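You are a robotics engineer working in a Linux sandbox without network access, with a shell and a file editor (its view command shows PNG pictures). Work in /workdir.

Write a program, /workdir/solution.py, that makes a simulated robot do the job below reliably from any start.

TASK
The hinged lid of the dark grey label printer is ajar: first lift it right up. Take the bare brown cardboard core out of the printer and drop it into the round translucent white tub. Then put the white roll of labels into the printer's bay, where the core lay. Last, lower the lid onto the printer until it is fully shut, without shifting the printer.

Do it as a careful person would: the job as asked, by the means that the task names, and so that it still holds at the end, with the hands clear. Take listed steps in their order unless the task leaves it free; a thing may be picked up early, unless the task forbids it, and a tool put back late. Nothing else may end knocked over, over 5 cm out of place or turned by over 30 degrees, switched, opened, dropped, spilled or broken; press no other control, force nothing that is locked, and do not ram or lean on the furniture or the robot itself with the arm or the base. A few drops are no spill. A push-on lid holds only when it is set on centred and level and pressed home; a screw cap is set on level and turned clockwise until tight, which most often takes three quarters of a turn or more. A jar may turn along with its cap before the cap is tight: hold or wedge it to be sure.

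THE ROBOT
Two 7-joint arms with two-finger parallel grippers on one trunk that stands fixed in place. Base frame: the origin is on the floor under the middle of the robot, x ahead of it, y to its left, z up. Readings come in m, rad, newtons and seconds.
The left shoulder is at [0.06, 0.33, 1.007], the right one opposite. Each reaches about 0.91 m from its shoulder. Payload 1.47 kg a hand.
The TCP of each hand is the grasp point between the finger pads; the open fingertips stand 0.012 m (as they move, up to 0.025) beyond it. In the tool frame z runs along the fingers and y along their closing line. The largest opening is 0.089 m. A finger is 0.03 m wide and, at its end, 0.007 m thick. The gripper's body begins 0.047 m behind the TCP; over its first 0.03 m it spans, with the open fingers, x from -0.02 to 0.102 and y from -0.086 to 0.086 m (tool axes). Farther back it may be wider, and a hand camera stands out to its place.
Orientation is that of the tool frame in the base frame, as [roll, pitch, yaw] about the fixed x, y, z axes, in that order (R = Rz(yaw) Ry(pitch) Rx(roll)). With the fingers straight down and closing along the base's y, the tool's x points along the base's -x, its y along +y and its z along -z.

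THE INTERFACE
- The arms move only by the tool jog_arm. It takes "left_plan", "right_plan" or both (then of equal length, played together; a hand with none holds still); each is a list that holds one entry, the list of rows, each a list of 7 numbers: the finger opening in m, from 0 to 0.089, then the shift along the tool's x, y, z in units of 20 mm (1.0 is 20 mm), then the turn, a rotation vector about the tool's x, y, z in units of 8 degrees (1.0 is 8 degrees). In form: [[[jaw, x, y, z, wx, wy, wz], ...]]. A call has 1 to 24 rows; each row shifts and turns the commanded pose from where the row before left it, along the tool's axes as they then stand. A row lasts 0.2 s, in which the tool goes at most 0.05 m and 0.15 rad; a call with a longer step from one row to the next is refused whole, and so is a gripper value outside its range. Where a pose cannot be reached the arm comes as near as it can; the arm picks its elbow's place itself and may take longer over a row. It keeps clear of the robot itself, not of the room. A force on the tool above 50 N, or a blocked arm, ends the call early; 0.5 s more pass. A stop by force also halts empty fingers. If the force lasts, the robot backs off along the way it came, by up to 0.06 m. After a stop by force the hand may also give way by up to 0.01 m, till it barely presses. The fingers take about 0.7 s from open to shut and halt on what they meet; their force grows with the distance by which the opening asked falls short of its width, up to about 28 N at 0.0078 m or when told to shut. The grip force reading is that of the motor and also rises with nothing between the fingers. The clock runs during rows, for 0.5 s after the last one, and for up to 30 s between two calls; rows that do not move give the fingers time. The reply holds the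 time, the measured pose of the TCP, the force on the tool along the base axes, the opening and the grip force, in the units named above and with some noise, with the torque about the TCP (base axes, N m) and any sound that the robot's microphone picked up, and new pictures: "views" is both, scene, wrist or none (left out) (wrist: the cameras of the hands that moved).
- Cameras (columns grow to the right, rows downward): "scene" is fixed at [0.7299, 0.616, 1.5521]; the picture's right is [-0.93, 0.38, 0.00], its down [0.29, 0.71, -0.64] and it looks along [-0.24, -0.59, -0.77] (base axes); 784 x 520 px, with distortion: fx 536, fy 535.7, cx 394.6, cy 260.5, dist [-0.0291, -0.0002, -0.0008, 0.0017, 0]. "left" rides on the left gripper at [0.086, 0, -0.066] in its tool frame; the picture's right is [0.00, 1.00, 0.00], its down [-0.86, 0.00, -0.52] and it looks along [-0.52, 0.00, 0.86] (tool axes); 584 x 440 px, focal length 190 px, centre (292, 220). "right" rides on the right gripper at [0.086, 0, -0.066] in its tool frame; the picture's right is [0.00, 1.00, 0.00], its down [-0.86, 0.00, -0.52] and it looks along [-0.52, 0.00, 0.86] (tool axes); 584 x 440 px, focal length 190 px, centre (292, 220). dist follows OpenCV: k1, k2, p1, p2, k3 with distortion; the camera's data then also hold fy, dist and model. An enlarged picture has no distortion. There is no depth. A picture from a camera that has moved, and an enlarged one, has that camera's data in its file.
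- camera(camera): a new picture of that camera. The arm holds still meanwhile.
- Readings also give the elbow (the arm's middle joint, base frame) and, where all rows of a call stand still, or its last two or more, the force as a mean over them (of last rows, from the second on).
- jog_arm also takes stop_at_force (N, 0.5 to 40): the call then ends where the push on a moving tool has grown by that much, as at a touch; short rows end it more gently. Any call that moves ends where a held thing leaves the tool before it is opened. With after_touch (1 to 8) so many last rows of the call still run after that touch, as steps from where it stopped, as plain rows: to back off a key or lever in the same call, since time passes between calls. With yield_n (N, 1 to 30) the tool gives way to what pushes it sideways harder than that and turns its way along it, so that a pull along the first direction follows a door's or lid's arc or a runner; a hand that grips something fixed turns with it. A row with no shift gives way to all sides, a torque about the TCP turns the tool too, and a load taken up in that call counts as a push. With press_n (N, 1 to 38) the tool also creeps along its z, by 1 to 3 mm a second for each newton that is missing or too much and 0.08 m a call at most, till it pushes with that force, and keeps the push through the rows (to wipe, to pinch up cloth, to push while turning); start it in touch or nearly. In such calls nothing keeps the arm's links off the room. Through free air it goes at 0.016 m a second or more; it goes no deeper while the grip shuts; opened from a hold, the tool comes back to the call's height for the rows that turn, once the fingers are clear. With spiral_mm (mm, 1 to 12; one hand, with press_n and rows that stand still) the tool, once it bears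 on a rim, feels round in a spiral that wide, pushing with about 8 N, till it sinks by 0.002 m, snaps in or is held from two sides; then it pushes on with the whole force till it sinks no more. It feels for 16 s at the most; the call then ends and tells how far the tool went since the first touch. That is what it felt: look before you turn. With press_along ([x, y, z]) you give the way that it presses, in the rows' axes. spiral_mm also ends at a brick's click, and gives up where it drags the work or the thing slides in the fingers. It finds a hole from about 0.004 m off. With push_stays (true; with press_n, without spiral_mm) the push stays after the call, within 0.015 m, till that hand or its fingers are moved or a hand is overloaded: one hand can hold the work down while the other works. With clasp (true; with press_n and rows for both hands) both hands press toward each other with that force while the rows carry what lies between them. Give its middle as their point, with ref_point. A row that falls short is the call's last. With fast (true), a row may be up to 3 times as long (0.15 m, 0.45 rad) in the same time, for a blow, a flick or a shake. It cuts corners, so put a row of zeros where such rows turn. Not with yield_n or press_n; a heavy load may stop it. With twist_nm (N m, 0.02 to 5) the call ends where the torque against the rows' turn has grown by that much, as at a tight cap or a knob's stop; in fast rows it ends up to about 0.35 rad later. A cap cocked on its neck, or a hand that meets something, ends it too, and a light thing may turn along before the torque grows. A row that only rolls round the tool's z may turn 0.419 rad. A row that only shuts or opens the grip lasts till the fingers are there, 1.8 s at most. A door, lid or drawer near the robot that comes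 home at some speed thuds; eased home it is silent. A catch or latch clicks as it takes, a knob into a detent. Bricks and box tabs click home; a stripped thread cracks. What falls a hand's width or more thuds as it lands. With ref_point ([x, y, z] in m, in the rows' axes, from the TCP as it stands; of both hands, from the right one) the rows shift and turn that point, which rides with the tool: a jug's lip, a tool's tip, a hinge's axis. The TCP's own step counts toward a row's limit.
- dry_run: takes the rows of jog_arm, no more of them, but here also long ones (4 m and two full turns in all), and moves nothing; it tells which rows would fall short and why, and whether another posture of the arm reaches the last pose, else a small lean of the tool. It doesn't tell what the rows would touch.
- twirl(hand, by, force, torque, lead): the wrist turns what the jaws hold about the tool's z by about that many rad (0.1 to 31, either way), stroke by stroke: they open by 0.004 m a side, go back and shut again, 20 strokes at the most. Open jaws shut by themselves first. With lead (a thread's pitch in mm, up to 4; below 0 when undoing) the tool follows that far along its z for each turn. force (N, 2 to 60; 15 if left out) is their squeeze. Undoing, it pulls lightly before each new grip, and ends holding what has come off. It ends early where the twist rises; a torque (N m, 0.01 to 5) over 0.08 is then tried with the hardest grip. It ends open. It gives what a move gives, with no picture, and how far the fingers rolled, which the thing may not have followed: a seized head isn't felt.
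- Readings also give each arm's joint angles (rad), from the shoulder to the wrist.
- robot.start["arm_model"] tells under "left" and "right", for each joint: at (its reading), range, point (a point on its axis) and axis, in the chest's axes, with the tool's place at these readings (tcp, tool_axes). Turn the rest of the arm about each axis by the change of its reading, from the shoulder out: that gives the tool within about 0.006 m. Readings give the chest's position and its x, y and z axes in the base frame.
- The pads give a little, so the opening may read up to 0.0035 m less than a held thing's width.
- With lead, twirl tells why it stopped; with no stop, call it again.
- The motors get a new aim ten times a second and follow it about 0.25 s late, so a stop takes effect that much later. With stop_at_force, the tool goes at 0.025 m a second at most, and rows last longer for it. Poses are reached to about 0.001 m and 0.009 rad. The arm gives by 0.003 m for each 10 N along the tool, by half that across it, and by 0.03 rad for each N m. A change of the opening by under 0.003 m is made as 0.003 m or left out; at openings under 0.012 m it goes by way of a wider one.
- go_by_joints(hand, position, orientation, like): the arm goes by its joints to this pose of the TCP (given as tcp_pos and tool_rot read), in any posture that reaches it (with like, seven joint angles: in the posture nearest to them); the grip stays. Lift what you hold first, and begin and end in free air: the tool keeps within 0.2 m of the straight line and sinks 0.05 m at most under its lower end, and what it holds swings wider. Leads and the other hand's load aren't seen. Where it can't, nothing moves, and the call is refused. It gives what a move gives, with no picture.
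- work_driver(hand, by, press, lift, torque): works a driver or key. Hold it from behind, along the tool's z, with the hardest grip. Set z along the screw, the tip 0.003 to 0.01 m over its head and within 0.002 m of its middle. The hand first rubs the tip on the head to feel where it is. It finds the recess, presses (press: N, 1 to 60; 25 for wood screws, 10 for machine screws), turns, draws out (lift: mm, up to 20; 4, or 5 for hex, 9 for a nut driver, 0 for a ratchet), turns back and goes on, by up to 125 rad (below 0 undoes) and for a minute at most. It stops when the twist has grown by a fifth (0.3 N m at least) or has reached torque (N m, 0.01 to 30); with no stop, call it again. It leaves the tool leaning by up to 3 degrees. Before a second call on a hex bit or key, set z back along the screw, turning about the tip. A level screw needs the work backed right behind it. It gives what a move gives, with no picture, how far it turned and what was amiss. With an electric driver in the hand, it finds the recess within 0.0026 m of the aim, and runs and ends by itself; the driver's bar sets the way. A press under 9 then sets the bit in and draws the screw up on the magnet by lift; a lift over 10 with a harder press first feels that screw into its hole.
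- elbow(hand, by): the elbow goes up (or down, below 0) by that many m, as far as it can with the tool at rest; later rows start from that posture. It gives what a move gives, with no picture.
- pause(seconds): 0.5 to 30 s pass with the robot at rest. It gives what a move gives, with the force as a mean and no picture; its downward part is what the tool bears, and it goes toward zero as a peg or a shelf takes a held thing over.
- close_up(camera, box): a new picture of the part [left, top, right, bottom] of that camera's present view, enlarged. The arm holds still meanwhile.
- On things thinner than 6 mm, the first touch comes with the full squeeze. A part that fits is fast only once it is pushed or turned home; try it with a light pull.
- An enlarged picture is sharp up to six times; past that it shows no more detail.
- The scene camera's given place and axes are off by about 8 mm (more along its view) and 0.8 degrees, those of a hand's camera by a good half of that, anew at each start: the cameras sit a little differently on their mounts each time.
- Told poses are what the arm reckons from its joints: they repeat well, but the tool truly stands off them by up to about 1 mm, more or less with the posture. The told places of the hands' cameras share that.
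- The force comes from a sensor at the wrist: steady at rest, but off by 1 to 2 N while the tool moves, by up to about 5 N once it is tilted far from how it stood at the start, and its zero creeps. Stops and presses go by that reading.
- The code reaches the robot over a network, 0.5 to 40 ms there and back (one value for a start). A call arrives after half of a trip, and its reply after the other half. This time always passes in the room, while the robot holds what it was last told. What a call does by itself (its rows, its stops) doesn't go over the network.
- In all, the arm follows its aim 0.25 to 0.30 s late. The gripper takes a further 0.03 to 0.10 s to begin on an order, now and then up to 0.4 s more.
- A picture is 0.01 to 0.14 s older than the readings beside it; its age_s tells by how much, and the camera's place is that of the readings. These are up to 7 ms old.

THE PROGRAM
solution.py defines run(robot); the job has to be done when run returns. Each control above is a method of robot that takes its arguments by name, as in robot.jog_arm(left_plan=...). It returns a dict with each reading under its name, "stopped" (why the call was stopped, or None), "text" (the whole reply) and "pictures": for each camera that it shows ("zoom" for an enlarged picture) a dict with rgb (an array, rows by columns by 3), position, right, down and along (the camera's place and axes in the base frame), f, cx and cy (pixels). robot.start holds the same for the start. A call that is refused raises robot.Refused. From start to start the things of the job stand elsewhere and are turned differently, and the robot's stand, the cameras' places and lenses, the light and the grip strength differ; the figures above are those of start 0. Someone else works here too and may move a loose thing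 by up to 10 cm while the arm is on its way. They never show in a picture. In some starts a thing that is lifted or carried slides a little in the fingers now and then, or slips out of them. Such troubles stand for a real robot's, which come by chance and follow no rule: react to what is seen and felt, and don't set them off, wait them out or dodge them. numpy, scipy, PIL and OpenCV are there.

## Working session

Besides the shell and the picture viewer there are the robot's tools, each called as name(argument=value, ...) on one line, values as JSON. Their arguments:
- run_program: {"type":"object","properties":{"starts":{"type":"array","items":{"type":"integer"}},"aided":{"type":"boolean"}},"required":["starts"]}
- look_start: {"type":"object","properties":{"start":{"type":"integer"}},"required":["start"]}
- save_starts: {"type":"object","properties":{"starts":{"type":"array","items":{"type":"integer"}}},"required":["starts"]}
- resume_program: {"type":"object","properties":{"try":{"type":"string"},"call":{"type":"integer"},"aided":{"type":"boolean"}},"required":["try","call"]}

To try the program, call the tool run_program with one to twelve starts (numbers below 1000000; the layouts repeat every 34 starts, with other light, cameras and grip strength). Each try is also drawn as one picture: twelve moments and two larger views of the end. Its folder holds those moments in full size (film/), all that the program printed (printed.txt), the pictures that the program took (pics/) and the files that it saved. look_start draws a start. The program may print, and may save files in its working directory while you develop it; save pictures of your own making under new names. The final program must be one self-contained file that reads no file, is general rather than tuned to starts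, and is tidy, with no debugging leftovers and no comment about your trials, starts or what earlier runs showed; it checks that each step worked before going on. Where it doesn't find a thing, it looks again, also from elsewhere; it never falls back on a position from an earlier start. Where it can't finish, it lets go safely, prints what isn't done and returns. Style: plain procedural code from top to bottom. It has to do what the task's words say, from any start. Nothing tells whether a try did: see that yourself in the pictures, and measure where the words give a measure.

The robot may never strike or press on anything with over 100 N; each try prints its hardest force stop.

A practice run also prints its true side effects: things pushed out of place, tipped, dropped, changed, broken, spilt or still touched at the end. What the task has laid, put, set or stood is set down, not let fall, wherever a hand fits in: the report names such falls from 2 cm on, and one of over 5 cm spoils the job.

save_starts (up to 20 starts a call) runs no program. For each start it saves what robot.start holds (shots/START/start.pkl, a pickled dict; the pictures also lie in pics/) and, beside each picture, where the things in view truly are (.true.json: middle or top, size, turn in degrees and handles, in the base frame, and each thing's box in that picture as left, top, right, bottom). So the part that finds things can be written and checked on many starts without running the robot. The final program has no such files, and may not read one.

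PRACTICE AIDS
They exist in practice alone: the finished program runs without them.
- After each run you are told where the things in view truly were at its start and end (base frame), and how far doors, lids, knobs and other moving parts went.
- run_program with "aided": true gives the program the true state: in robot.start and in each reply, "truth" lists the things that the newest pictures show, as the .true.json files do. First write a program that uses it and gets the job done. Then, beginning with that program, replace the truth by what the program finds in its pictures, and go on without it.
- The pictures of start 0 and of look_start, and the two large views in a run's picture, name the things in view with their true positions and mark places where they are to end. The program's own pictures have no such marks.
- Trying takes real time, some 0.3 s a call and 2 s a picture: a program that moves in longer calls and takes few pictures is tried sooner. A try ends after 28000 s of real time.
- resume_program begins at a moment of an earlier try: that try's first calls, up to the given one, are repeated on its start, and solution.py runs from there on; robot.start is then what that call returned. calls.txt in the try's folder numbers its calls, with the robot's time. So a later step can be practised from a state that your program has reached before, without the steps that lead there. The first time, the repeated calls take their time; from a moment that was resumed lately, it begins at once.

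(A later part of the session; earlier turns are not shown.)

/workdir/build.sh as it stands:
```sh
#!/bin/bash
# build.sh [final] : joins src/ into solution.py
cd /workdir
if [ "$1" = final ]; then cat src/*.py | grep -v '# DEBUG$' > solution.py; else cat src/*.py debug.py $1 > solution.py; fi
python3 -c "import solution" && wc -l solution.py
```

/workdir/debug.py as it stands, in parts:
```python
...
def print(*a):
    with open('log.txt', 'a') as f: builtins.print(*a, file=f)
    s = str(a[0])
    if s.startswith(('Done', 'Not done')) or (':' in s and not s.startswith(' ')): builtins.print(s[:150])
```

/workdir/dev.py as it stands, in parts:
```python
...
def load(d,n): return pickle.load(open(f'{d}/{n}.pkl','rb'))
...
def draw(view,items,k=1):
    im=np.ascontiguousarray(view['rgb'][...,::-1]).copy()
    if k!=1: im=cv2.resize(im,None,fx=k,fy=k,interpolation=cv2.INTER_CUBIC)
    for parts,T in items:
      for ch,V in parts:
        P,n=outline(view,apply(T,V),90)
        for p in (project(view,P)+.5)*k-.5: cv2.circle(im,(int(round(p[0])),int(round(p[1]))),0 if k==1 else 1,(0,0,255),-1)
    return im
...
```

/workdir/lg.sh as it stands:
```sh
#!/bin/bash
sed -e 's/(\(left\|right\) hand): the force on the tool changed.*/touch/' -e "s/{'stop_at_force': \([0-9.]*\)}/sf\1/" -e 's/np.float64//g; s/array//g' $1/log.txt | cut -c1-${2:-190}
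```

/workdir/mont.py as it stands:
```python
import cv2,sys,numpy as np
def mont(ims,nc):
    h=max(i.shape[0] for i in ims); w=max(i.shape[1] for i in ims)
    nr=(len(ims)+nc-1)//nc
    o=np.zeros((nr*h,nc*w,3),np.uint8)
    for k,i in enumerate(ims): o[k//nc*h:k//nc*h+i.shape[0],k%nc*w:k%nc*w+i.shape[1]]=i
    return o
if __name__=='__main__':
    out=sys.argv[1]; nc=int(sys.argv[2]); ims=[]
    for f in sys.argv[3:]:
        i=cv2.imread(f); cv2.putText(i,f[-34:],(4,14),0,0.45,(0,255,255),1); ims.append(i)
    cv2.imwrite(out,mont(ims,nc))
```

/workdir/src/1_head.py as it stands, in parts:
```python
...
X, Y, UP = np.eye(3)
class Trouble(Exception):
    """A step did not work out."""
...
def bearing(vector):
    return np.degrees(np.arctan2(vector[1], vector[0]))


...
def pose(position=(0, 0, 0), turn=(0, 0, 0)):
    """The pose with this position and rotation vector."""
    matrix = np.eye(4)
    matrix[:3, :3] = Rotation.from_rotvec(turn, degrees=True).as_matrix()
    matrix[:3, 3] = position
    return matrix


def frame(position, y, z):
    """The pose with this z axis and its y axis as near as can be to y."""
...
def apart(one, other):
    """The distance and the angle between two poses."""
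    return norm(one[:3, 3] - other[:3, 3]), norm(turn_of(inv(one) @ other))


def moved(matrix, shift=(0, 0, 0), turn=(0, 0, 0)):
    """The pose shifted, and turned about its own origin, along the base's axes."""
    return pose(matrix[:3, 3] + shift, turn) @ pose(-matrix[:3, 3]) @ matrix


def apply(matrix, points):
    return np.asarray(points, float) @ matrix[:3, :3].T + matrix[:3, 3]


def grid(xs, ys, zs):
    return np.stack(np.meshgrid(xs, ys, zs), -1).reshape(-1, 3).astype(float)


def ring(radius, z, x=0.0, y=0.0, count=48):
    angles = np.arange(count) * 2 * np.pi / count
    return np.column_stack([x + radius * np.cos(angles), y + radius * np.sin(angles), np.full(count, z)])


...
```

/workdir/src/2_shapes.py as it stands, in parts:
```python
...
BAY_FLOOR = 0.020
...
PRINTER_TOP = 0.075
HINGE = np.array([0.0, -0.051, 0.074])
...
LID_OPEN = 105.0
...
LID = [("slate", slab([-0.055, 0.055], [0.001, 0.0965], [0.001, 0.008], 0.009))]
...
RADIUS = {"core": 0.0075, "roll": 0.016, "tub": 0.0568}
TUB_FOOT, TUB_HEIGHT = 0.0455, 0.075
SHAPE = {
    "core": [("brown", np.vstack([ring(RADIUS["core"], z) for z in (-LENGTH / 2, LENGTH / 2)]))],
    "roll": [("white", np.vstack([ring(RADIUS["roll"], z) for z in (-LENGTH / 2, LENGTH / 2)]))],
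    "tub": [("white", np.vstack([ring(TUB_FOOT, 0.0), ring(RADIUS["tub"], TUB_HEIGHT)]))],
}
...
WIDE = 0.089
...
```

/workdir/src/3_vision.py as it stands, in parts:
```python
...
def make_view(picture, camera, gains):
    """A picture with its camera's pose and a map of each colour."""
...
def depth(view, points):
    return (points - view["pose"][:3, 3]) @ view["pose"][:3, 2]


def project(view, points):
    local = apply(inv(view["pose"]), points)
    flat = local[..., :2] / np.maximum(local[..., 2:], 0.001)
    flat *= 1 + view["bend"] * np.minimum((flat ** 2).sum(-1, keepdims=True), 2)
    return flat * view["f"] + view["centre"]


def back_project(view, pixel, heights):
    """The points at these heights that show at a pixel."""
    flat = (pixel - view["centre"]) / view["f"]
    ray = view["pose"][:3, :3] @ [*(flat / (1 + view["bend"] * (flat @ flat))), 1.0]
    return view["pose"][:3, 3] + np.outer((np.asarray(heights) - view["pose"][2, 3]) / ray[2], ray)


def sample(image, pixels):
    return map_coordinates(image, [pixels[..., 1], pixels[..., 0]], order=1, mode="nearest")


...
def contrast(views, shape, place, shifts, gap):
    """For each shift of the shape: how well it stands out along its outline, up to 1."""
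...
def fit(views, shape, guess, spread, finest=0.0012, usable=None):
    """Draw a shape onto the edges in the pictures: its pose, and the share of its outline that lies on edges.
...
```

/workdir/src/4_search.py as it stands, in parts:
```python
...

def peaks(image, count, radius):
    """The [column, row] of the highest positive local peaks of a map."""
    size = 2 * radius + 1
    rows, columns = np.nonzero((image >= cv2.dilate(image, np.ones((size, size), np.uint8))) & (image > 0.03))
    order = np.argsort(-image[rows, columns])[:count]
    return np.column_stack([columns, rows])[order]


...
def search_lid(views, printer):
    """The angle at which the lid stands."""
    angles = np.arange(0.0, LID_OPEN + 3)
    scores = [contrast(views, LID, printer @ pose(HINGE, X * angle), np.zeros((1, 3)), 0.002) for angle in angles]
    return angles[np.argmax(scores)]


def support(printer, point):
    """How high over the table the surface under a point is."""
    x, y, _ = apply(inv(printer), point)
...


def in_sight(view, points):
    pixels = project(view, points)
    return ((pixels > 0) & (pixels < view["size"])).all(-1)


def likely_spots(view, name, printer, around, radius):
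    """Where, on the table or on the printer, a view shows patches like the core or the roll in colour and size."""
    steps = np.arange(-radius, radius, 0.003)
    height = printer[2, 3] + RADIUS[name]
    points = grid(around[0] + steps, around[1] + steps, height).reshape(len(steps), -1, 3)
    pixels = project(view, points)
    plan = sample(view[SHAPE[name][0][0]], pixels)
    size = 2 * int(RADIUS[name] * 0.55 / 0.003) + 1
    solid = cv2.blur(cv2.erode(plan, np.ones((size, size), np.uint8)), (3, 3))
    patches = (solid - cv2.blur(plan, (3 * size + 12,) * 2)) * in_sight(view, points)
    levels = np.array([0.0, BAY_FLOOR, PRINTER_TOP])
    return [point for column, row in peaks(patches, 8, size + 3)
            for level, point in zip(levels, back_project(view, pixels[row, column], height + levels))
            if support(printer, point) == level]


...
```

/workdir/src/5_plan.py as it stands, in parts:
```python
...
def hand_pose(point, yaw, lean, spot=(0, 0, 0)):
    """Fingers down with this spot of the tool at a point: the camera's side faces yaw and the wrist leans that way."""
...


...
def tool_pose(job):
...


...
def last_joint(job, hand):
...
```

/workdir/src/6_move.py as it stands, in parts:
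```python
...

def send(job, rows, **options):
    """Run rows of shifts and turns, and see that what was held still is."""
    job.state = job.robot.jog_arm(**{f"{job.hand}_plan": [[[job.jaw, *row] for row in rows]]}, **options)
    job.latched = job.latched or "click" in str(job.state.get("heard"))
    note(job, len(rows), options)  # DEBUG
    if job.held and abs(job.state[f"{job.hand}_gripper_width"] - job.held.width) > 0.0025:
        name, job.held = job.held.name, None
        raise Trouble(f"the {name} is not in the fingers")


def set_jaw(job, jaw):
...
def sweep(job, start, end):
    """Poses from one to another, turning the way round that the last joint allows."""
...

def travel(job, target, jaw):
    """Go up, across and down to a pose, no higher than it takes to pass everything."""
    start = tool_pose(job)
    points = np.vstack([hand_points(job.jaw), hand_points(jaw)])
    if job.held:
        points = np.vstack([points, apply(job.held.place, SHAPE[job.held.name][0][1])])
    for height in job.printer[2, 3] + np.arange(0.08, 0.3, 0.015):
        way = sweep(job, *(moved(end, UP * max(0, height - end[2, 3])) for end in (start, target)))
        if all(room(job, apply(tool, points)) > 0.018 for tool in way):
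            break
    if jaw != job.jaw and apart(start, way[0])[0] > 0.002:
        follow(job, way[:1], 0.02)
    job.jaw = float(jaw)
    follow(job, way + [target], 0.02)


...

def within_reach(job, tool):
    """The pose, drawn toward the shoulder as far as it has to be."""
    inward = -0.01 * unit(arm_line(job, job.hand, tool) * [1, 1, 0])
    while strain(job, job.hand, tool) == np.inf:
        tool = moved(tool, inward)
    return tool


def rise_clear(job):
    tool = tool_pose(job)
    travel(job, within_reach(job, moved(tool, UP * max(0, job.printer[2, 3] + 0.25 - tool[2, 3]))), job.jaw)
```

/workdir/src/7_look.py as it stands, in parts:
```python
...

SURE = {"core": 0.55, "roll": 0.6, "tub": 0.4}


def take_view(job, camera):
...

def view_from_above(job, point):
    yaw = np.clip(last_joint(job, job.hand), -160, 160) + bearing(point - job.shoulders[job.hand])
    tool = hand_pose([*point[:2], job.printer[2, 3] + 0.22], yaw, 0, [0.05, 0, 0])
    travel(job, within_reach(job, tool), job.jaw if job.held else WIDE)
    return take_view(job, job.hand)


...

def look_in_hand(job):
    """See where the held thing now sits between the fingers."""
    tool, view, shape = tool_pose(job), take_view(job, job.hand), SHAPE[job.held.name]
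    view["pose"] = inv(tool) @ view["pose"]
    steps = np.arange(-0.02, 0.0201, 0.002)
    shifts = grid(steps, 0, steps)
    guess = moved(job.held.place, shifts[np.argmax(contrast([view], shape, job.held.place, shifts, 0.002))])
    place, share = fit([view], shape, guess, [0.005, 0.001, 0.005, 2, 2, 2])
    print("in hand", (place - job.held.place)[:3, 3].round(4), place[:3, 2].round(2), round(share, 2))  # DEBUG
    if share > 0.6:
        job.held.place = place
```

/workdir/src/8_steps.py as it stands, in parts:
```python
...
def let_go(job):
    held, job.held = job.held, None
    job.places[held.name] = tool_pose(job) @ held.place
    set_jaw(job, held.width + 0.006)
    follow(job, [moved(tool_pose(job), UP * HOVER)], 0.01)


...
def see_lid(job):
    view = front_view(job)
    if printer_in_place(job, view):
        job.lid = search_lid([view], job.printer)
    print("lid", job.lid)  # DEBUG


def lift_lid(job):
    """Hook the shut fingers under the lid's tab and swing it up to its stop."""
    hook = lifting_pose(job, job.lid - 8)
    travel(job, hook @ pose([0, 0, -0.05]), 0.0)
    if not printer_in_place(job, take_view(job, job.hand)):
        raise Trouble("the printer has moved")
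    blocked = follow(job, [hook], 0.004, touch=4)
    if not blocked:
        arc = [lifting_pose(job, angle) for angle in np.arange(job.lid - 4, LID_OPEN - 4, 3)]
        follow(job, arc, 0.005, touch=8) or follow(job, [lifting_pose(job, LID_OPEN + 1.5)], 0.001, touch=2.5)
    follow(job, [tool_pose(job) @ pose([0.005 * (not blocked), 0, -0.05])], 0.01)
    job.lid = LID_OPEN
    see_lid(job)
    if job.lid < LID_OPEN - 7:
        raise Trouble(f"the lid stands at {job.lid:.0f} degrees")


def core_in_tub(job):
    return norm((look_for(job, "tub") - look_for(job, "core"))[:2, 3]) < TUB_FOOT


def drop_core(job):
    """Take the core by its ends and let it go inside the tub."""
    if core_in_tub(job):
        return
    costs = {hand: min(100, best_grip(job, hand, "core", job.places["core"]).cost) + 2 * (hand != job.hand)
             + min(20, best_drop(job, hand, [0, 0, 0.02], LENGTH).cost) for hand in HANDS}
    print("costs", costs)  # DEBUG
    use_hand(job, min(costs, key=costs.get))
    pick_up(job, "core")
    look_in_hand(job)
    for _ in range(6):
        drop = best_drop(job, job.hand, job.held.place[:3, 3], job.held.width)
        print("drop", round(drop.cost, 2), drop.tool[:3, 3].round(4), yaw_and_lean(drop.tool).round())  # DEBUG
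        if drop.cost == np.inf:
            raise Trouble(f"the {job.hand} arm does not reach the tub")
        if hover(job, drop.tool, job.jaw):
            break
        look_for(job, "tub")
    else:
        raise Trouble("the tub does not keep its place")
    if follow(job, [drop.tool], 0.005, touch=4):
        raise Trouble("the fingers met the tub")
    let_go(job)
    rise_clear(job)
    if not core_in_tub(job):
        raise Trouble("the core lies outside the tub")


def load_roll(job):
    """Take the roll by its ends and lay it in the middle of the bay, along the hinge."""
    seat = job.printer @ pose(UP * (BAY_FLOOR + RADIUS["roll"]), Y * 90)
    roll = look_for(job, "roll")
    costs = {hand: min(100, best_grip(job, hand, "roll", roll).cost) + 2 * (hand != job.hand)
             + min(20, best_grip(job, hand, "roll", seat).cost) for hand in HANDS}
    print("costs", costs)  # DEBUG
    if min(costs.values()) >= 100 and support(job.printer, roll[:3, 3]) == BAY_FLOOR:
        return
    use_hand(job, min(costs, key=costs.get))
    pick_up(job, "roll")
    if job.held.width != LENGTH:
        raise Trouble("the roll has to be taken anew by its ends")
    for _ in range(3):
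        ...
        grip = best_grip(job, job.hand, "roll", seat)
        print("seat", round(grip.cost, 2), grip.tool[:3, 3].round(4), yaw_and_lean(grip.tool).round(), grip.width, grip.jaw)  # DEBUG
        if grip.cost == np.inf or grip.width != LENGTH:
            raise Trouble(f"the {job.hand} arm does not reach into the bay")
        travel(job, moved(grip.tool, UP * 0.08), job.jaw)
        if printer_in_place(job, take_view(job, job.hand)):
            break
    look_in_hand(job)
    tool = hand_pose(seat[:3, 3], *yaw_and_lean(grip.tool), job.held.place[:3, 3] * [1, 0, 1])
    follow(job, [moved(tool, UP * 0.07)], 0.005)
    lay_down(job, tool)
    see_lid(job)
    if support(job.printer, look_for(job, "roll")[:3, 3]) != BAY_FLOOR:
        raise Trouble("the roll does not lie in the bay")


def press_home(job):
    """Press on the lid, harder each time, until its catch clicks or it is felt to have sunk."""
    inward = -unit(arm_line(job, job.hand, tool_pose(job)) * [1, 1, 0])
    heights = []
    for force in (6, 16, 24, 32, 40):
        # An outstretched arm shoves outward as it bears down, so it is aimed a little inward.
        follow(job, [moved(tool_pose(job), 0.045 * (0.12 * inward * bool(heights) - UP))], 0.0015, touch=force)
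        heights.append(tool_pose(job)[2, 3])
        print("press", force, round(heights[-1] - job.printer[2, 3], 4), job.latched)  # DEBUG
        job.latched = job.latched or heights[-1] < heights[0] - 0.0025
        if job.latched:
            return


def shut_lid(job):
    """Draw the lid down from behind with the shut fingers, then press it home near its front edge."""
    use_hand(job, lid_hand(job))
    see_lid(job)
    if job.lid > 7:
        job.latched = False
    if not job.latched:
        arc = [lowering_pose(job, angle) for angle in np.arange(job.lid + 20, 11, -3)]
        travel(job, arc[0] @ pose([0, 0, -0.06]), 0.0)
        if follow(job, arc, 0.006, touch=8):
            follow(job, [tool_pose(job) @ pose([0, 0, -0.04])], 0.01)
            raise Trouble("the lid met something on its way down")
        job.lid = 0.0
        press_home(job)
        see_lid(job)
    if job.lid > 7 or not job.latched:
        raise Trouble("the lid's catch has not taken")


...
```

```bash
cd /workdir && ./lg.sh runs/010_start1 150 | grep -v '^   ' | head -24; echo; ./lg.sh runs/010_start4 260 | sed -n '/costs/,/look roll/p' | grep -v '^   view' | cut -c1-250; for s in 2 3 4 5 6; do ./lg.sh runs/010_start$s | grep -E "^(press|lid|printer|in hand|rest)" | tr '\n' ';'; echo; done
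```

```text
printer [0.6464 0.0182 0.7501] 45.0 lid 24.0
key [ 0.0006 -0.0011  0.    ] 1.0
key [-0.0003 -0.      0.    ] 1.0
lid 101.0
look tub 0.5 [(0.51, ([ 0.4969, -0.0818,  0.7501]), 0), (0.16, ([1.0696, 0.1586, 0.7501]), 0)]
look core 0.5 [(0.63, ([0.645 , 0.3523, 0.7576]), 50), (0.32, ([0.6325, 0.0042, 0.7776]), 44)]
costs {'left': (7.375448334405298), 'right': (104.06938074710524)}
grip core 1.14 [0.645  0.3523 0.7802] [140.   0.] 0.052 0.076
look core 0.15 [(0.41, ([0.5239, 0.2887, 0.7576]), 63), (0.39, ([0.6433, 0.4094, 0.7576]), 10)]
look core 0.5 [(0.3, ([0.6326, 0.0042, 0.7776]), 44), (0.24, ([1.0172, 0.2125, 0.7576]), 28)]
look core 0.25 [(0.66, ([0.544 , 0.2499, 0.7576]), 55), (0.61, ([0.8586, 0.5605, 0.7576]), 41)]
grip core 1.14 [0.544  0.2499 0.7802] [145.   0.] 0.052 0.076
look core 0.15 [(0.39, ([0.4525, 0.2204, 0.7576]), 70), (0.38, ([0.5772, 0.334 , 0.7576]), 23)]
look core 0.5 [(0.61, ([0.645 , 0.3523, 0.7576]), 50), (0.3, ([0.6326, 0.004 , 0.7776]), 44)]
grip core 1.12 [0.645  0.3523 0.7802] [140.  -0.] 0.052 0.076
look core 0.15 [(0.39, ([0.5237, 0.289 , 0.7576]), 63), (0.37, ([0.6422, 0.4093, 0.7576]), 10)]
look core 0.5 [(0.3, ([0.6326, 0.0041, 0.7776]), 44), (0.24, ([1.0173, 0.2125, 0.7576]), 28)]
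look core 0.25 [(0.69, ([0.5418, 0.2506, 0.7576]), 55), (0.64, ([0.8564, 0.5606, 0.7576]), 40)]
grip core 1.14 [0.5418 0.2506 0.7802] [145.  -0.] 0.052 0.076
look core 0.15 [(0.38, ([0.5752, 0.3355, 0.7576]), 23), (0.32, ([0.4469, 0.2112, 0.7576]), 71)]
look core 0.5 [(0.65, ([0.645 , 0.3523, 0.7576]), 50), (0.3, ([0.6325, 0.0041, 0.7776]), 44)]
grip core 1.11 [0.645  0.3523 0.7802] [140.   0.] 0.052 0.076
look core 0.15 [(0.4, ([0.524 , 0.2895, 0.7576]), 63), (0.33, ([0.4943, 0.2206, 0.7576]), 45)]
look core 0.5 [(0.3, ([0.6326, 0.0041, 0.7776]), 44), (0.24, ([1.0173, 0.2125, 0.7576]), 28)]

costs {'left': 122, 'right': (104.061958346216)}
grip core inf [ 0.6766 -0.0194  0.7989] [45.  0.] 0.015 0.020999999999999998
drop_core: the right hand cannot get at the core
look tub 0.15 [(0.12, ([ 0.7184, -0.3181,  0.7502]), 0), (0.09, ([ 0.8707, -0.4579,  0.7502]), 0)]
look tub 0.5 [(0.71, ([ 0.721 , -0.3174,  0.7502]), 0), (0.15, ([ 1.0457, -0.2766,  0.7502]), 0)]
look core 0.15 [(0.85, ([ 0.682 , -0.0163,  0.7777]), 45), (0.11, ([0.7357, 0.049 , 0.7577]), 136)]
costs {'left': (28.196118913238244), 'right': (9.04822535528065)}
grip core 4.99 [ 0.682  -0.0163  0.8002] [135.   0.] 0.052 0.057999999999999996
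   r t48.1 n9  [0.6818, -0.0164, 0.8595] [135.  -0.] F [-0.5, -0.2, 0.0] w 0.0575 g 0.0 j3 0.0 j7 -1.885 
look core 0.15 [(0.84, ([ 0.682 , -0.0168,  0.7777]), 45), (0.11, ([0.7441, 0.0603, 0.7577]), 136)]
grip core 4.75 [ 0.682  -0.0168  0.8002] [135.   0.] 0.052 0.057999999999999996
   r t49.5 n2  [0.6823, -0.0169, 0.8596] [136.   0.] F [0.2, -0.3, 0.3] w 0.0575 g 0.0 j3 -0.002 j7 -1.899 
   r t53.0 n15 sf4 [0.6824, -0.0166, 0.8062] [136.  -0.] F [0.2, -0.2, 0.2] w 0.0575 g 0.1 j3 0.01 j7 -1.901 
   r t55.3 n9 sf3 [0.6813, -0.0176, 0.7991] [136.   0.] F [0.3, 0.0, 0.1] w 0.0575 g 0.0 j3 0.007 j7 -1.895 
   r t56.6 n3  [0.6814, -0.0177, 0.7993] [135.   0.] F [0.0, 0.0, 0.5] w 0.0512 g 9.0 j3 0.005 j7 -1.89 
   r t58.7 n8  [0.6826, -0.0161, 0.8601] [135.   0.] F [0.1, 0.0, -0.3] w 0.0512 g 8.3 j3 0.014 j7 -1.888 
in hand [-0.0011 -0.0011  0.0022] [ 0.01  1.   -0.01] 1.0
drop 4.05 [ 0.7207 -0.3165  0.8188] [100.   0.]
   r t62.4 n24  [0.6808, -0.0171, 0.9566] [135.   0.] F [-0.3, -0.1, -0.7] w 0.048 g 0.2 j3 0.03 j7 -1.888 ['right hand out of reach, approached as far as the arm can: row 6 (row 6: the arm is stretched; short by 0.017 m and 0.0 rad)', 'heard: thud',
drop_core: the core is not in the fingers
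look tub 0.15 [(0.32, ([ 0.7188, -0.3193,  0.7501]), 0), (0.04, ([ 0.7368, -0.4768,  0.7502]), 0)]
look tub 0.5 [(0.71, ([ 0.721 , -0.3174,  0.7502]), 0), (0.2, ([ 0.5008, -0.1767,  0.7502]), 0)]
look core 0.15 [(0.86, ([ 0.6823, -0.0156,  0.7777]), 44), (0.1, ([ 0.574 , -0.0217,  0.7577]), 133)]
costs {'left': (29.78791762408828), 'right': (9.957050465721732)}
grip core 5.87 [ 0.6823 -0.0156  0.8002] [134.   0.] 0.052 0.057999999999999996
   r t67.6 n8  [0.682, -0.0153, 0.8606] [134.   0.] F [-0.1, -0.2, 0.1] w 0.058 g 0.0 j3 0.03 j7 -1.864 
look core 0.15 [(0.88, ([ 0.6826, -0.0158,  0.7776]), 45), (0.11, ([0.7007, 0.0462, 0.8327]), 135)]
grip core 5.98 [ 0.6826 -0.0158  0.8002] [135.   0.] 0.052 0.057999999999999996
   r t68.9 n2  [0.6827, -0.0163, 0.8604] [135.   0.] F [-0.1, -0.1, 0.2] w 0.058 g 0.1 j3 0.033 j7 -1.881 
   r t72.5 n15 sf4 [0.683, -0.016, 0.8053] [135.  -0.] F [-0.2, -0.1, -0.1] w 0.058 g 0.0 j3 0.042 j7 -1.881 
   r t74.8 n9 sf3 [0.6822, -0.0153, 0.7985] [136.  -0.] F [-0.3, 0.1, 0.0] w 0.058 g 0.1 j3 0.044 j7 -1.888 
   r t76.1 n3  [0.6822, -0.0153, 0.7987] [136.  -0.] F [-0.4, 0.1, 0.2] w 0.0512 g 10.5 j3 0.044 j7 -1.888 
   r t78.2 n8  [0.6825, -0.0157, 0.8598] [135.  -0.] F [0.2, 0.1, -0.2] w 0.0512 g 10.2 j3 0.051 j7 -1.88 
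in hand [-0.0016  0.0001  0.002 ] [-0.01  1.    0.01] 1.0
drop 4.18 [ 0.7209 -0.3168  0.8182] [100.  -4.]
   r t82.0 n24  [0.6812, -0.0161, 0.9495] [135.  -0.] F [0.0, -0.1, -0.4] w 0.0512 g 9.6 j3 0.058 j7 -1.883 ['right hand out of reach, approached as far as the arm can: row 5 (row 5: the arm is stretched; short by 0.006 m and 0.0 rad)']
drop_core: the right arm fell short
aside 433 2.44 [ 0.568 -0.128  0.781] [120.  -0.]
   r t86.0 n14  [0.5674, -0.1286, 0.842] [120.   0.] F [-0.1, 0.2, 0.0] w 0.0512 g 9.9 j3 0.014 j7 -1.702 
   r t89.5 n15 sf4 [0.5692, -0.1272, 0.7885] [120.  -0.] F [0.1, -0.1, 0.0] w 0.0512 g 9.6 j3 -0.007 j7 -1.723 
   r t92.9 n16 sf3 [0.5678, -0.1279, 0.7785] [120.  -0.] F [0.5, -0.2, 0.3] w 0.0517 g 10.8 j3 -0.005 j7 -1.723 ["stopped in row 15 touch
rest [ 0.     -0.     -0.0021]
   r t94.3 n3  [0.5679, -0.1279, 0.7784] [120.  -0.] F [-0.1, -0.2, 0.4] w 0.0575 g 0.0 j3 -0.007 j7 -1.719 
   r t96.4 n8  [0.5677, -0.1279, 0.8389] [120.  -0.] F [-0.1, 0.0, -0.5] w 0.0575 g 0.0 j3 0.0 j7 -1.716 
look tub 0.15 [(0.19, ([ 0.7178, -0.3208,  0.7502]), 0), (0.04, ([ 0.6417, -0.3991,  0.7502]), 0)]
look tub 0.5 [(0.71, ([ 0.721 , -0.3174,  0.7502]), 0), (0.14, ([ 1.0455, -0.2764,  0.7502]), 0)]
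look core 0.15 [(0.91, ([ 0.5682, -0.1281,  0.7578]), 29), (0.04, ([ 0.7203, -0.1059,  0.7577]), 168)]
costs {'left': (23.558447281384794), 'right': (5.130709437586268)}
grip core 1.07 [ 0.5682 -0.1281  0.7804] [119.   0.] 0.052 0.076
   r t101.0 n4  [0.568, -0.1282, 0.8401] [119.   0.] F [0.1, 0.2, 0.0] w 0.0756 g 0.1 j3 -0.002 j7 -1.7 
look core 0.15 [(0.91, ([ 0.568 , -0.128 ,  0.7577]), 29), (0.04, ([ 0.7183, -0.1055,  0.7577]), 168)]
grip core 1.07 [ 0.568  -0.128   0.7803] [119.  -0.] 0.052 0.076
   r t102.4 n2  [0.568, -0.1282, 0.84] [120.   0.] F [0.2, 0.1, -0.1] w 0.0756 g 0.0 j3 -0.002 j7 -1.709 
   r t105.9 n15 sf4 [0.5682, -0.1279, 0.7867] [120.   0.] F [-0.1, 0.3, 0.0] w 0.0756 g 0.1 j3 0.005 j7 -1.703 
   r t108.4 n10 sf3 [0.5683, -0.1281, 0.7794] [119.  -0.] F [-0.1, -0.1, 0.3] w 0.0756 g 0.0 j3 0.009 j7 -1.702 
   r t109.9 n3  [0.5683, -0.1281, 0.7796] [119.  -0.] F [0.0, -0.1, 0.4] w 0.0517 g 10.6 j3 0.009 j7 -1.702 
   r t112.0 n8  [0.5674, -0.1276, 0.8398] [120.  -0.] F [0.0, -0.5, -0.5] w 0.0517 g 10.6 j3 0.019 j7 -1.707 
in hand [-0.0011  0.0002  0.0016] [-0.  1. -0.] 1.0
drop 4.04 [ 0.7207 -0.3165  0.8184] [100.   0.]
   r t118.0 n18  [0.7203, -0.3173, 0.8798] [100.   0.] F [-0.4, -0.2, -0.1] w 0.0517 g 10.2 j3 -0.122 j7 -1.77 
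look tub 0.15 [(0.58, ([ 0.7186, -0.3231,  0.7503]), 0), (0.1, ([ 0.57  , -0.4403,  0.7501]), 0)]
drop 4.04 [ 0.7183 -0.3221  0.8186] [100.   0.]
   r t120.9 n2  [0.7184, -0.3213, 0.8787] [100.   0.] F [-0.2, -0.4, -0.2] w 0.0517 g 10.3 j3 -0.124 j7 -1.772 
   r t124.2 n14 sf4 [0.7182, -0.3223, 0.8191] [100.   0.] F [-0.2, -0.3, -0.2] w 0.0517 g 10.4 j3 -0.108 j7 -1.78 
   r t125.5 n3  [0.7182, -0.3223, 0.8191] [100.   0.] F [-0.2, -0.2, -0.2] w 0.0575 g 0.0 j3 -0.106 j7 -1.787 
   r t127.4 n7  [0.7182, -0.3222, 0.8793] [100.   0.] F [0.2, -0.5, -0.2] w 0.0575 g 0.1 j3 -0.103 j7 -1.78 
   r t129.9 n10  [0.7183, -0.323, 1.0003] [100.  -0.] F [-0.2, -0.1, -0.6] w 0.0575 g 0.1 j3 -0.091 j7 -1.763 
look tub 0.15 [(0.94, ([ 0.7189, -0.3226,  0.7505]), 0), (0.05, ([ 0.7266, -0.4869,  0.7502]), 0)]
look core 0.15 [(0.86, ([ 0.7192, -0.3229,  0.7576]), 10), (0.03, ([ 0.6303, -0.3145,  0.7577]), 135)]
look roll 0.5 [(0.95, ([0.632 , 0.1905, 0.7662]), 170), (0.28, ([ 0.7113, -0.2866,  0.7662]), 26)]
costs {'left': (8.143473437607797), 'right': (6.279264422316634)}
grip roll 2.67 [0.6309 0.1843 0.7834] [ 80. -20.] 0.052 0.076
   r t136.9 n24  [0.6513, 0.0618, 0.9626] [ 85. -15.] F [-0.3, -0.6, 0.1] w 0.0756 g 0.1 j3 0.023 j7 -1.018 
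   r t140.3 n14  [0.6314, 0.1842, 0.843] [ 81. -20.] F [-0.1, -0.6, -0.2] w 0.0756 g 0.0 j3 0.061 j7 -0.834 
look roll 0.15 [(0.5, ([0.4693, 0.1312, 0.7662]), 28), (0.16, ([0.5908, 0.2295, 0.7662]), 45)]
printer [ 0.683  -0.0179  0.7478] 45.6 lid 25.0;lid 102.0;in hand [-0.0005 -0.0002  0.0015] [ 0.02  1.   -0.  ] 0.94;in hand [ 0.001  -0.0004  0.0003] [-0.01  1.    0.  ] 0.99;rest [-0.0003  0.0003  0.0003];lid 101.0;lid 101.0;press 6 0.1121 False;press 16 0.1084 True;lid 5.0;
printer [ 0.612  -0.0187  0.7501] 44.7 lid 25.0;lid 102.0;in hand [-0.0012 -0.0004  0.0009] [ 0.  1. -0.] 0.91;in hand [-0.0016 -0.      0.0019] [-0.    1.    0.01] 0.95;rest [ 0.0007 -0.0007 -0.0011];lid 99.0;lid 101.0;press 6 0.1119 False;press 16 0.1082 True;lid 4.0;
printer [ 0.6817 -0.0164  0.7502] 45.2 lid 25.0;lid 100.0;in hand [-0.0011 -0.0011  0.0022] [ 0.01  1.   -0.01] 1.0;in hand [-0.0016  0.0001  0.002 ] [-0.01  1.    0.01] 1.0;rest [ 0.     -0.     -0.0021];in hand [-0.0011  0.0002  0.0016] [-0.  1. -0.] 1.0;in hand [-0.0003 -0.0001  0.0046] [-0.    1.    0.01] 1.0;rest [ 0.0003  0.0001 -0.0002];lid 101.0;lid 102.0;press 6 0.1115 False;press 16 0.1079 True;lid 4.0;
printer [ 0.6114 -0.0167  0.7509] 45.0 lid 25.0;lid 101.0;in hand [-0.0008 -0.0004  0.002 ] [0. 1. 0.] 0.95;in hand [-0.0005 -0.0004  0.0027] [ 0.    1.   -0.01] 0.97;rest [ 0.0005 -0.0004 -0.0012];lid 94.0;lid 99.0;press 6 0.1118 False;press 16 0.1081 True;lid 4.0;
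printer [0.6468 0.0184 0.7504] 45.1 lid 25.0;lid 99.0;in hand [ 0.0019  0.0001 -0.0012] [ 0.01  1.   -0.  ] 0.86;in hand [-0.0007 -0.0003  0.001 ] [ 0.   -1.   -0.01] 0.95;rest [ 0.0009 -0.0002 -0.0005];lid 103.0;lid 102.0;press 6 0.1118 False;press 16 0.11 False;press 24 0.1081 True;lid 3.0;
```

```bash
cd /workdir && cat >> dev.py <<'E'
def lv(d,n):
    D=pickle.load(open(f'{d}/view{n:02d}.pkl','rb')); pic=dict(D['picture'],rgb=cv2.imdecode(D['png'],1)[...,::-1])
    D['view']=dict(make_view(pic,D['place'],D['gains']),rgb=pic['rgb']); return D
def lab(im,s): cv2.putText(im,str(s),(4,14),0,.5,(0,255,255)); return im
E
cat > t5.py <<'E'
from dev import *
ims=[]
for s in range(1,7):
    d=f'runs/010_start{s}'; A=lv(d,5); B=lv(d,6); P=A['printer']
    print(s,search_lid([A['view']],P),search_lid([B['view']],P),search_lid([A['view'],B['view']],P))
    if s in (1,3,5):
        L=[(LID,P@pose(HINGE,X*105))]
        ims.append(lab(draw(A['view'],L,3)[450:1050,570:1170],s))
        p=project(B['view'],apply(P,[0,0,.08])).astype(int)*3
        ims.append(draw(B['view'],L,3)[p[1]-300:p[1]+300,p[0]-300:p[0]+300])
cv2.imwrite('v/a.png',mont(ims[::2]+ims[1::2],3))
E
python3 t5.py
```

```text
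1 101.0 104.0 104.0
2 102.0 104.0 104.0
3 102.0 102.0 102.0
4 100.0 105.0 105.0
5 101.0 104.0 102.0
6 99.0 105.0 104.0
```

View /workdir/v/a.png

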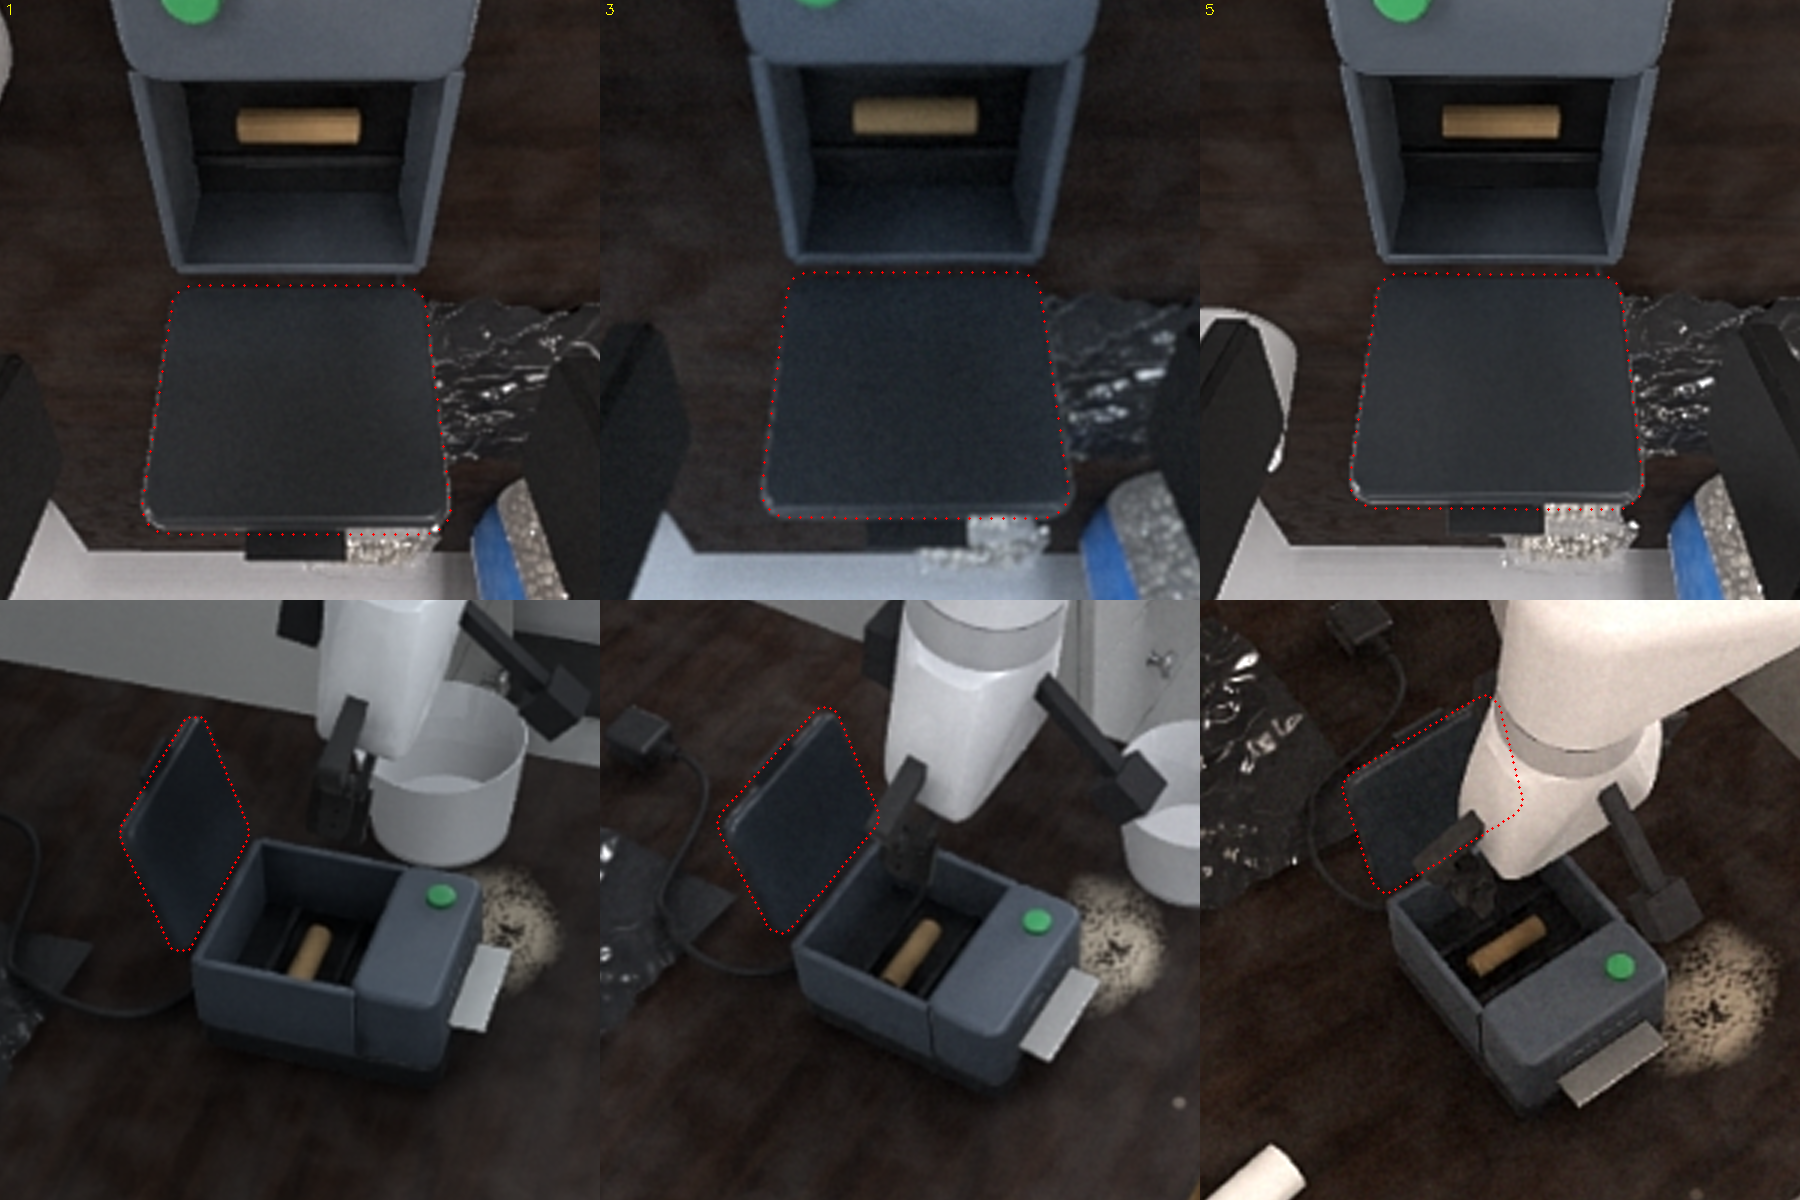

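```bash
cd /workdir && python3 - <<'E'
s=open('src/4_search.py').read()
i=s.index('def likely_spots')
s=s[:i]+'''def likely_spots(view, name, printer):
    """Where, on the table or on the printer, a view shows patches like the core or the roll in colour and size."""
    steps = np.arange(-WORK_AREA, WORK_AREA, 0.003)
    points = apply(printer, grid(steps, steps, RADIUS[name])).reshape(len(steps), -1, 3)
    pixels = project(view, points)
    plan = sample(view[SHAPE[name][0][0]], pixels)
    size = 2 * int(RADIUS[name] * 0.55 / 0.003) + 1
    solid = cv2.blur(cv2.erode(plan, np.ones((size, size), np.uint8)), (3, 3))
    patches = (solid - cv2.blur(plan, (3 * size + 12,) * 2)) * in_sight(view, points)
    levels = np.array([0.0, BAY_FLOOR, PRINTER_TOP])
    return [point for column, row in peaks(patches, 12, size + 3)
            for level, point in zip(levels, back_project(view, pixels[row, column], points[0, 0, 2] + levels))
            if support(printer, point) == level]


def best_places(view, shape, groups, step, turn_spread):
    """Try a shape round each group of poses and fit the most promising: (score, pose), the best first."""
    steps = np.arange(-6, 7) * step
    shifts = grid(steps, steps, 0)
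    trials, found = [], []
    for places in groups:
        scores = np.array([contrast([view], shape, place, shifts, 0.003) for place in places])
        turn, shift = np.unravel_index(scores.argmax(), scores.shape)
        trials.append((scores.max(), moved(places[turn], shifts[shift])))
    for _, guess in sorted(trials, key=lambda trial: -trial[0])[:6]:
        place, share = fit([view], shape, guess, [0.01, 0.01, 0.0003, 0, 0, turn_spread], 0.0016)
        if all(apart(place, other)[0] > 0.01 for _, other in found):
            found.append((share * contrast([view], shape, place, np.zeros((1, 3)), 0.003)[0], place))
    return sorted(found, key=lambda result: -result[0])


def search_thing(view, name, printer):
    """The poses at which the core, the roll or the tub seems to be, with their scores, the best first."""
    if name == "tub":
        steps = np.arange(-WORK_AREA, WORK_AREA, 0.06)
        spots = printer[:3, 3] + grid(steps, steps, 0)
        return best_places(view, SHAPE[name], [[pose(spot)] for spot in spots[in_sight(view, spots)]], 0.005, 0)
    axes = ring(1, 0, count=24)[:12]
    groups = [[frame(spot, UP, axis) for axis in axes] for spot in likely_spots(view, name, printer)]
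    return best_places(view, SHAPE[name], groups, 0.003, 10)


'''
s=s.replace('''def peaks(''','''WORK_AREA = 0.5


def peaks(''',1)
s=s.replace('''    return ((pixels > 0) & (pixels < view["size"])).all(-1)''','''    return ((pixels > 0) & (pixels < view["size"])).all(-1) & (depth(view, points) > 0.03)''')
open('src/4_search.py','w').write(s)

s=open('src/7_look.py').read()
i=s.index('def view_from_above'); j=s.index('def look_in_hand')
s=s[:i]+'''def go_above(job, point):
    """Bring the hand's camera high over a point."""
    yaw = np.clip(last_joint(job, job.hand), -160, 160) + bearing(point - job.shoulders[job.hand])
    tool = hand_pose([*point[:2], job.printer[2, 3] + 0.22], yaw, 0, [0.05, 0, 0])
    travel(job, within_reach(job, tool), job.jaw if job.held else WIDE)


def look_for(job, name):
    """Find a thing, from elsewhere if need be: it has to show where it last was, or at one place in two views."""
    sightings = [(np.zeros(3), job.places[name])] if name in job.places else []
    lookouts = [place[:3, 3] for _, place in sightings] + list(apply(job.printer, LOOKOUTS))
    for stop in itertools.count():
        for camera in (job.hand, "scene"):
            view = take_view(job, camera)
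            lens = view["pose"][:3, 3]
            print("look", name, camera, [(round(float(s), 2), p[:3, 3].round(4), round(bearing(p[:3, 2]))) for s, p in search_thing(view, name, job.printer)[:2]])  # DEBUG
            places = [place for score, place in search_thing(view, name, job.printer) if score > SURE[name]]
            for place, (other_lens, other) in itertools.product(places, sightings):
                if norm(lens - other_lens) > 0.06 and apart(place, other)[0] < 0.015:
                    job.places[name] = place
                    return place
            sightings += [(lens, place) for place in places]
            if places and stop % 3 == 0:
                lookouts.insert(0, places[0][:3, 3])
        if not lookouts:
            raise Trouble(f"the {name} is nowhere to be seen")
        go_above(job, lookouts.pop(0))


'''+s[j:]
s=s.replace('''SURE = {"core": 0.55, "roll": 0.6, "tub": 0.4}
''','''SURE = {"core": 0.5, "roll": 0.55, "tub": 0.35}
LOOKOUTS = [[0, 0.03, 0], [0.18, 0.1, 0], [-0.17, 0.1, 0], [-0.17, -0.1, 0], [0.15, -0.08, 0]]
''')
open('src/7_look.py','w').write(s)

s=open('src/6_move.py').read()
s=s.replace('''        name, job.held = job.held.name, None
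        raise Trouble(f"the {name} is not in the fingers")
''','''        raise Trouble(f"the {give_up_held(job).name} is not in the fingers")
''')
s=s.replace('''def send(''','''def give_up_held(job):
    held, job.held = job.held, None
    job.places[held.name] = tool_pose(job) @ held.place
    return held


def send(''',1)
s=s.replace('''        way = sweep(job, *(moved(end, UP * max(0, height - end[2, 3])) for end in (start, target)))
''','''        ends = [moved(end, UP * max(0, height - end[2, 3])) for end in (start, target)]
        way = [within_reach(job, tool) for tool in sweep(job, *ends)]
''')
i=s.index('def within_reach'); j=s.index('def rise_clear')
w=s[i:j].replace("-0.01 *","-0.003 *"); s=s[:i]+s[j:]
s=s.replace("def travel(",w+"def travel(",1)
open('src/6_move.py','w').write(s)

s=open('src/8_steps.py').read()
s=s.replace('''    held, job.held = job.held, None
    job.places[held.name] = tool_pose(job) @ held.place
    set_jaw(job, held.width + 0.006)
''','''    set_jaw(job, give_up_held(job).width + 0.006)
''')
s=s.replace("job.lid = search_lid([view], job.printer)",'job.lid = search_lid([view, take_view(job, "scene")], job.printer)')
s=s.replace("np.arange(job.lid + 20, 11, -3)","np.arange(min(job.lid + 30, LID_OPEN + 19), 11, -3)")
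s=s.replace("job.lid < LID_OPEN - 7","job.lid < LID_OPEN - 9")
s=s.replace('''        job.latched = job.latched or heights[-1] < heights[0] - 0.0025
        if job.latched:
            return
''','''        if job.latched:
            return
    job.latched = heights[-1] < heights[0] - 0.003
''')
s=s.replace('''    if core_in_tub(job):
        return
''','''    job.places.setdefault("core", seat(job, "core"))
    if core_in_tub(job):
        return
''')
s=s.replace('''def core_in_tub(job):
    return norm((look_for(job, "tub") - look_for(job, "core"))[:2, 3]) < TUB_FOOT
''','''def seat(job, name):
    """The pose of the core or the roll as it lies in the middle of the bay."""
    return job.printer @ pose(UP * (BAY_FLOOR + RADIUS[name]), Y * 90)


def core_in_tub(job):
    return norm((look_for(job, "core") - look_for(job, "tub"))[:2, 3]) < TUB_FOOT
''')
s=s.replace('''    seat = job.printer @ pose(UP * (BAY_FLOOR + RADIUS["roll"]), Y * 90)
    roll =''','''    roll =''').replace('''        seat = job.printer @ pose(UP * (BAY_FLOOR + RADIUS["roll"]), Y * 90)
''','').replace('"roll", seat)','"roll", seat(job, "roll"))').replace("hand_pose(seat[:3, 3]",'hand_pose(seat(job, "roll")[:3, 3]')
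open('src/8_steps.py','w').write(s)
E
./build.sh
```

```text
995 solution.py
```

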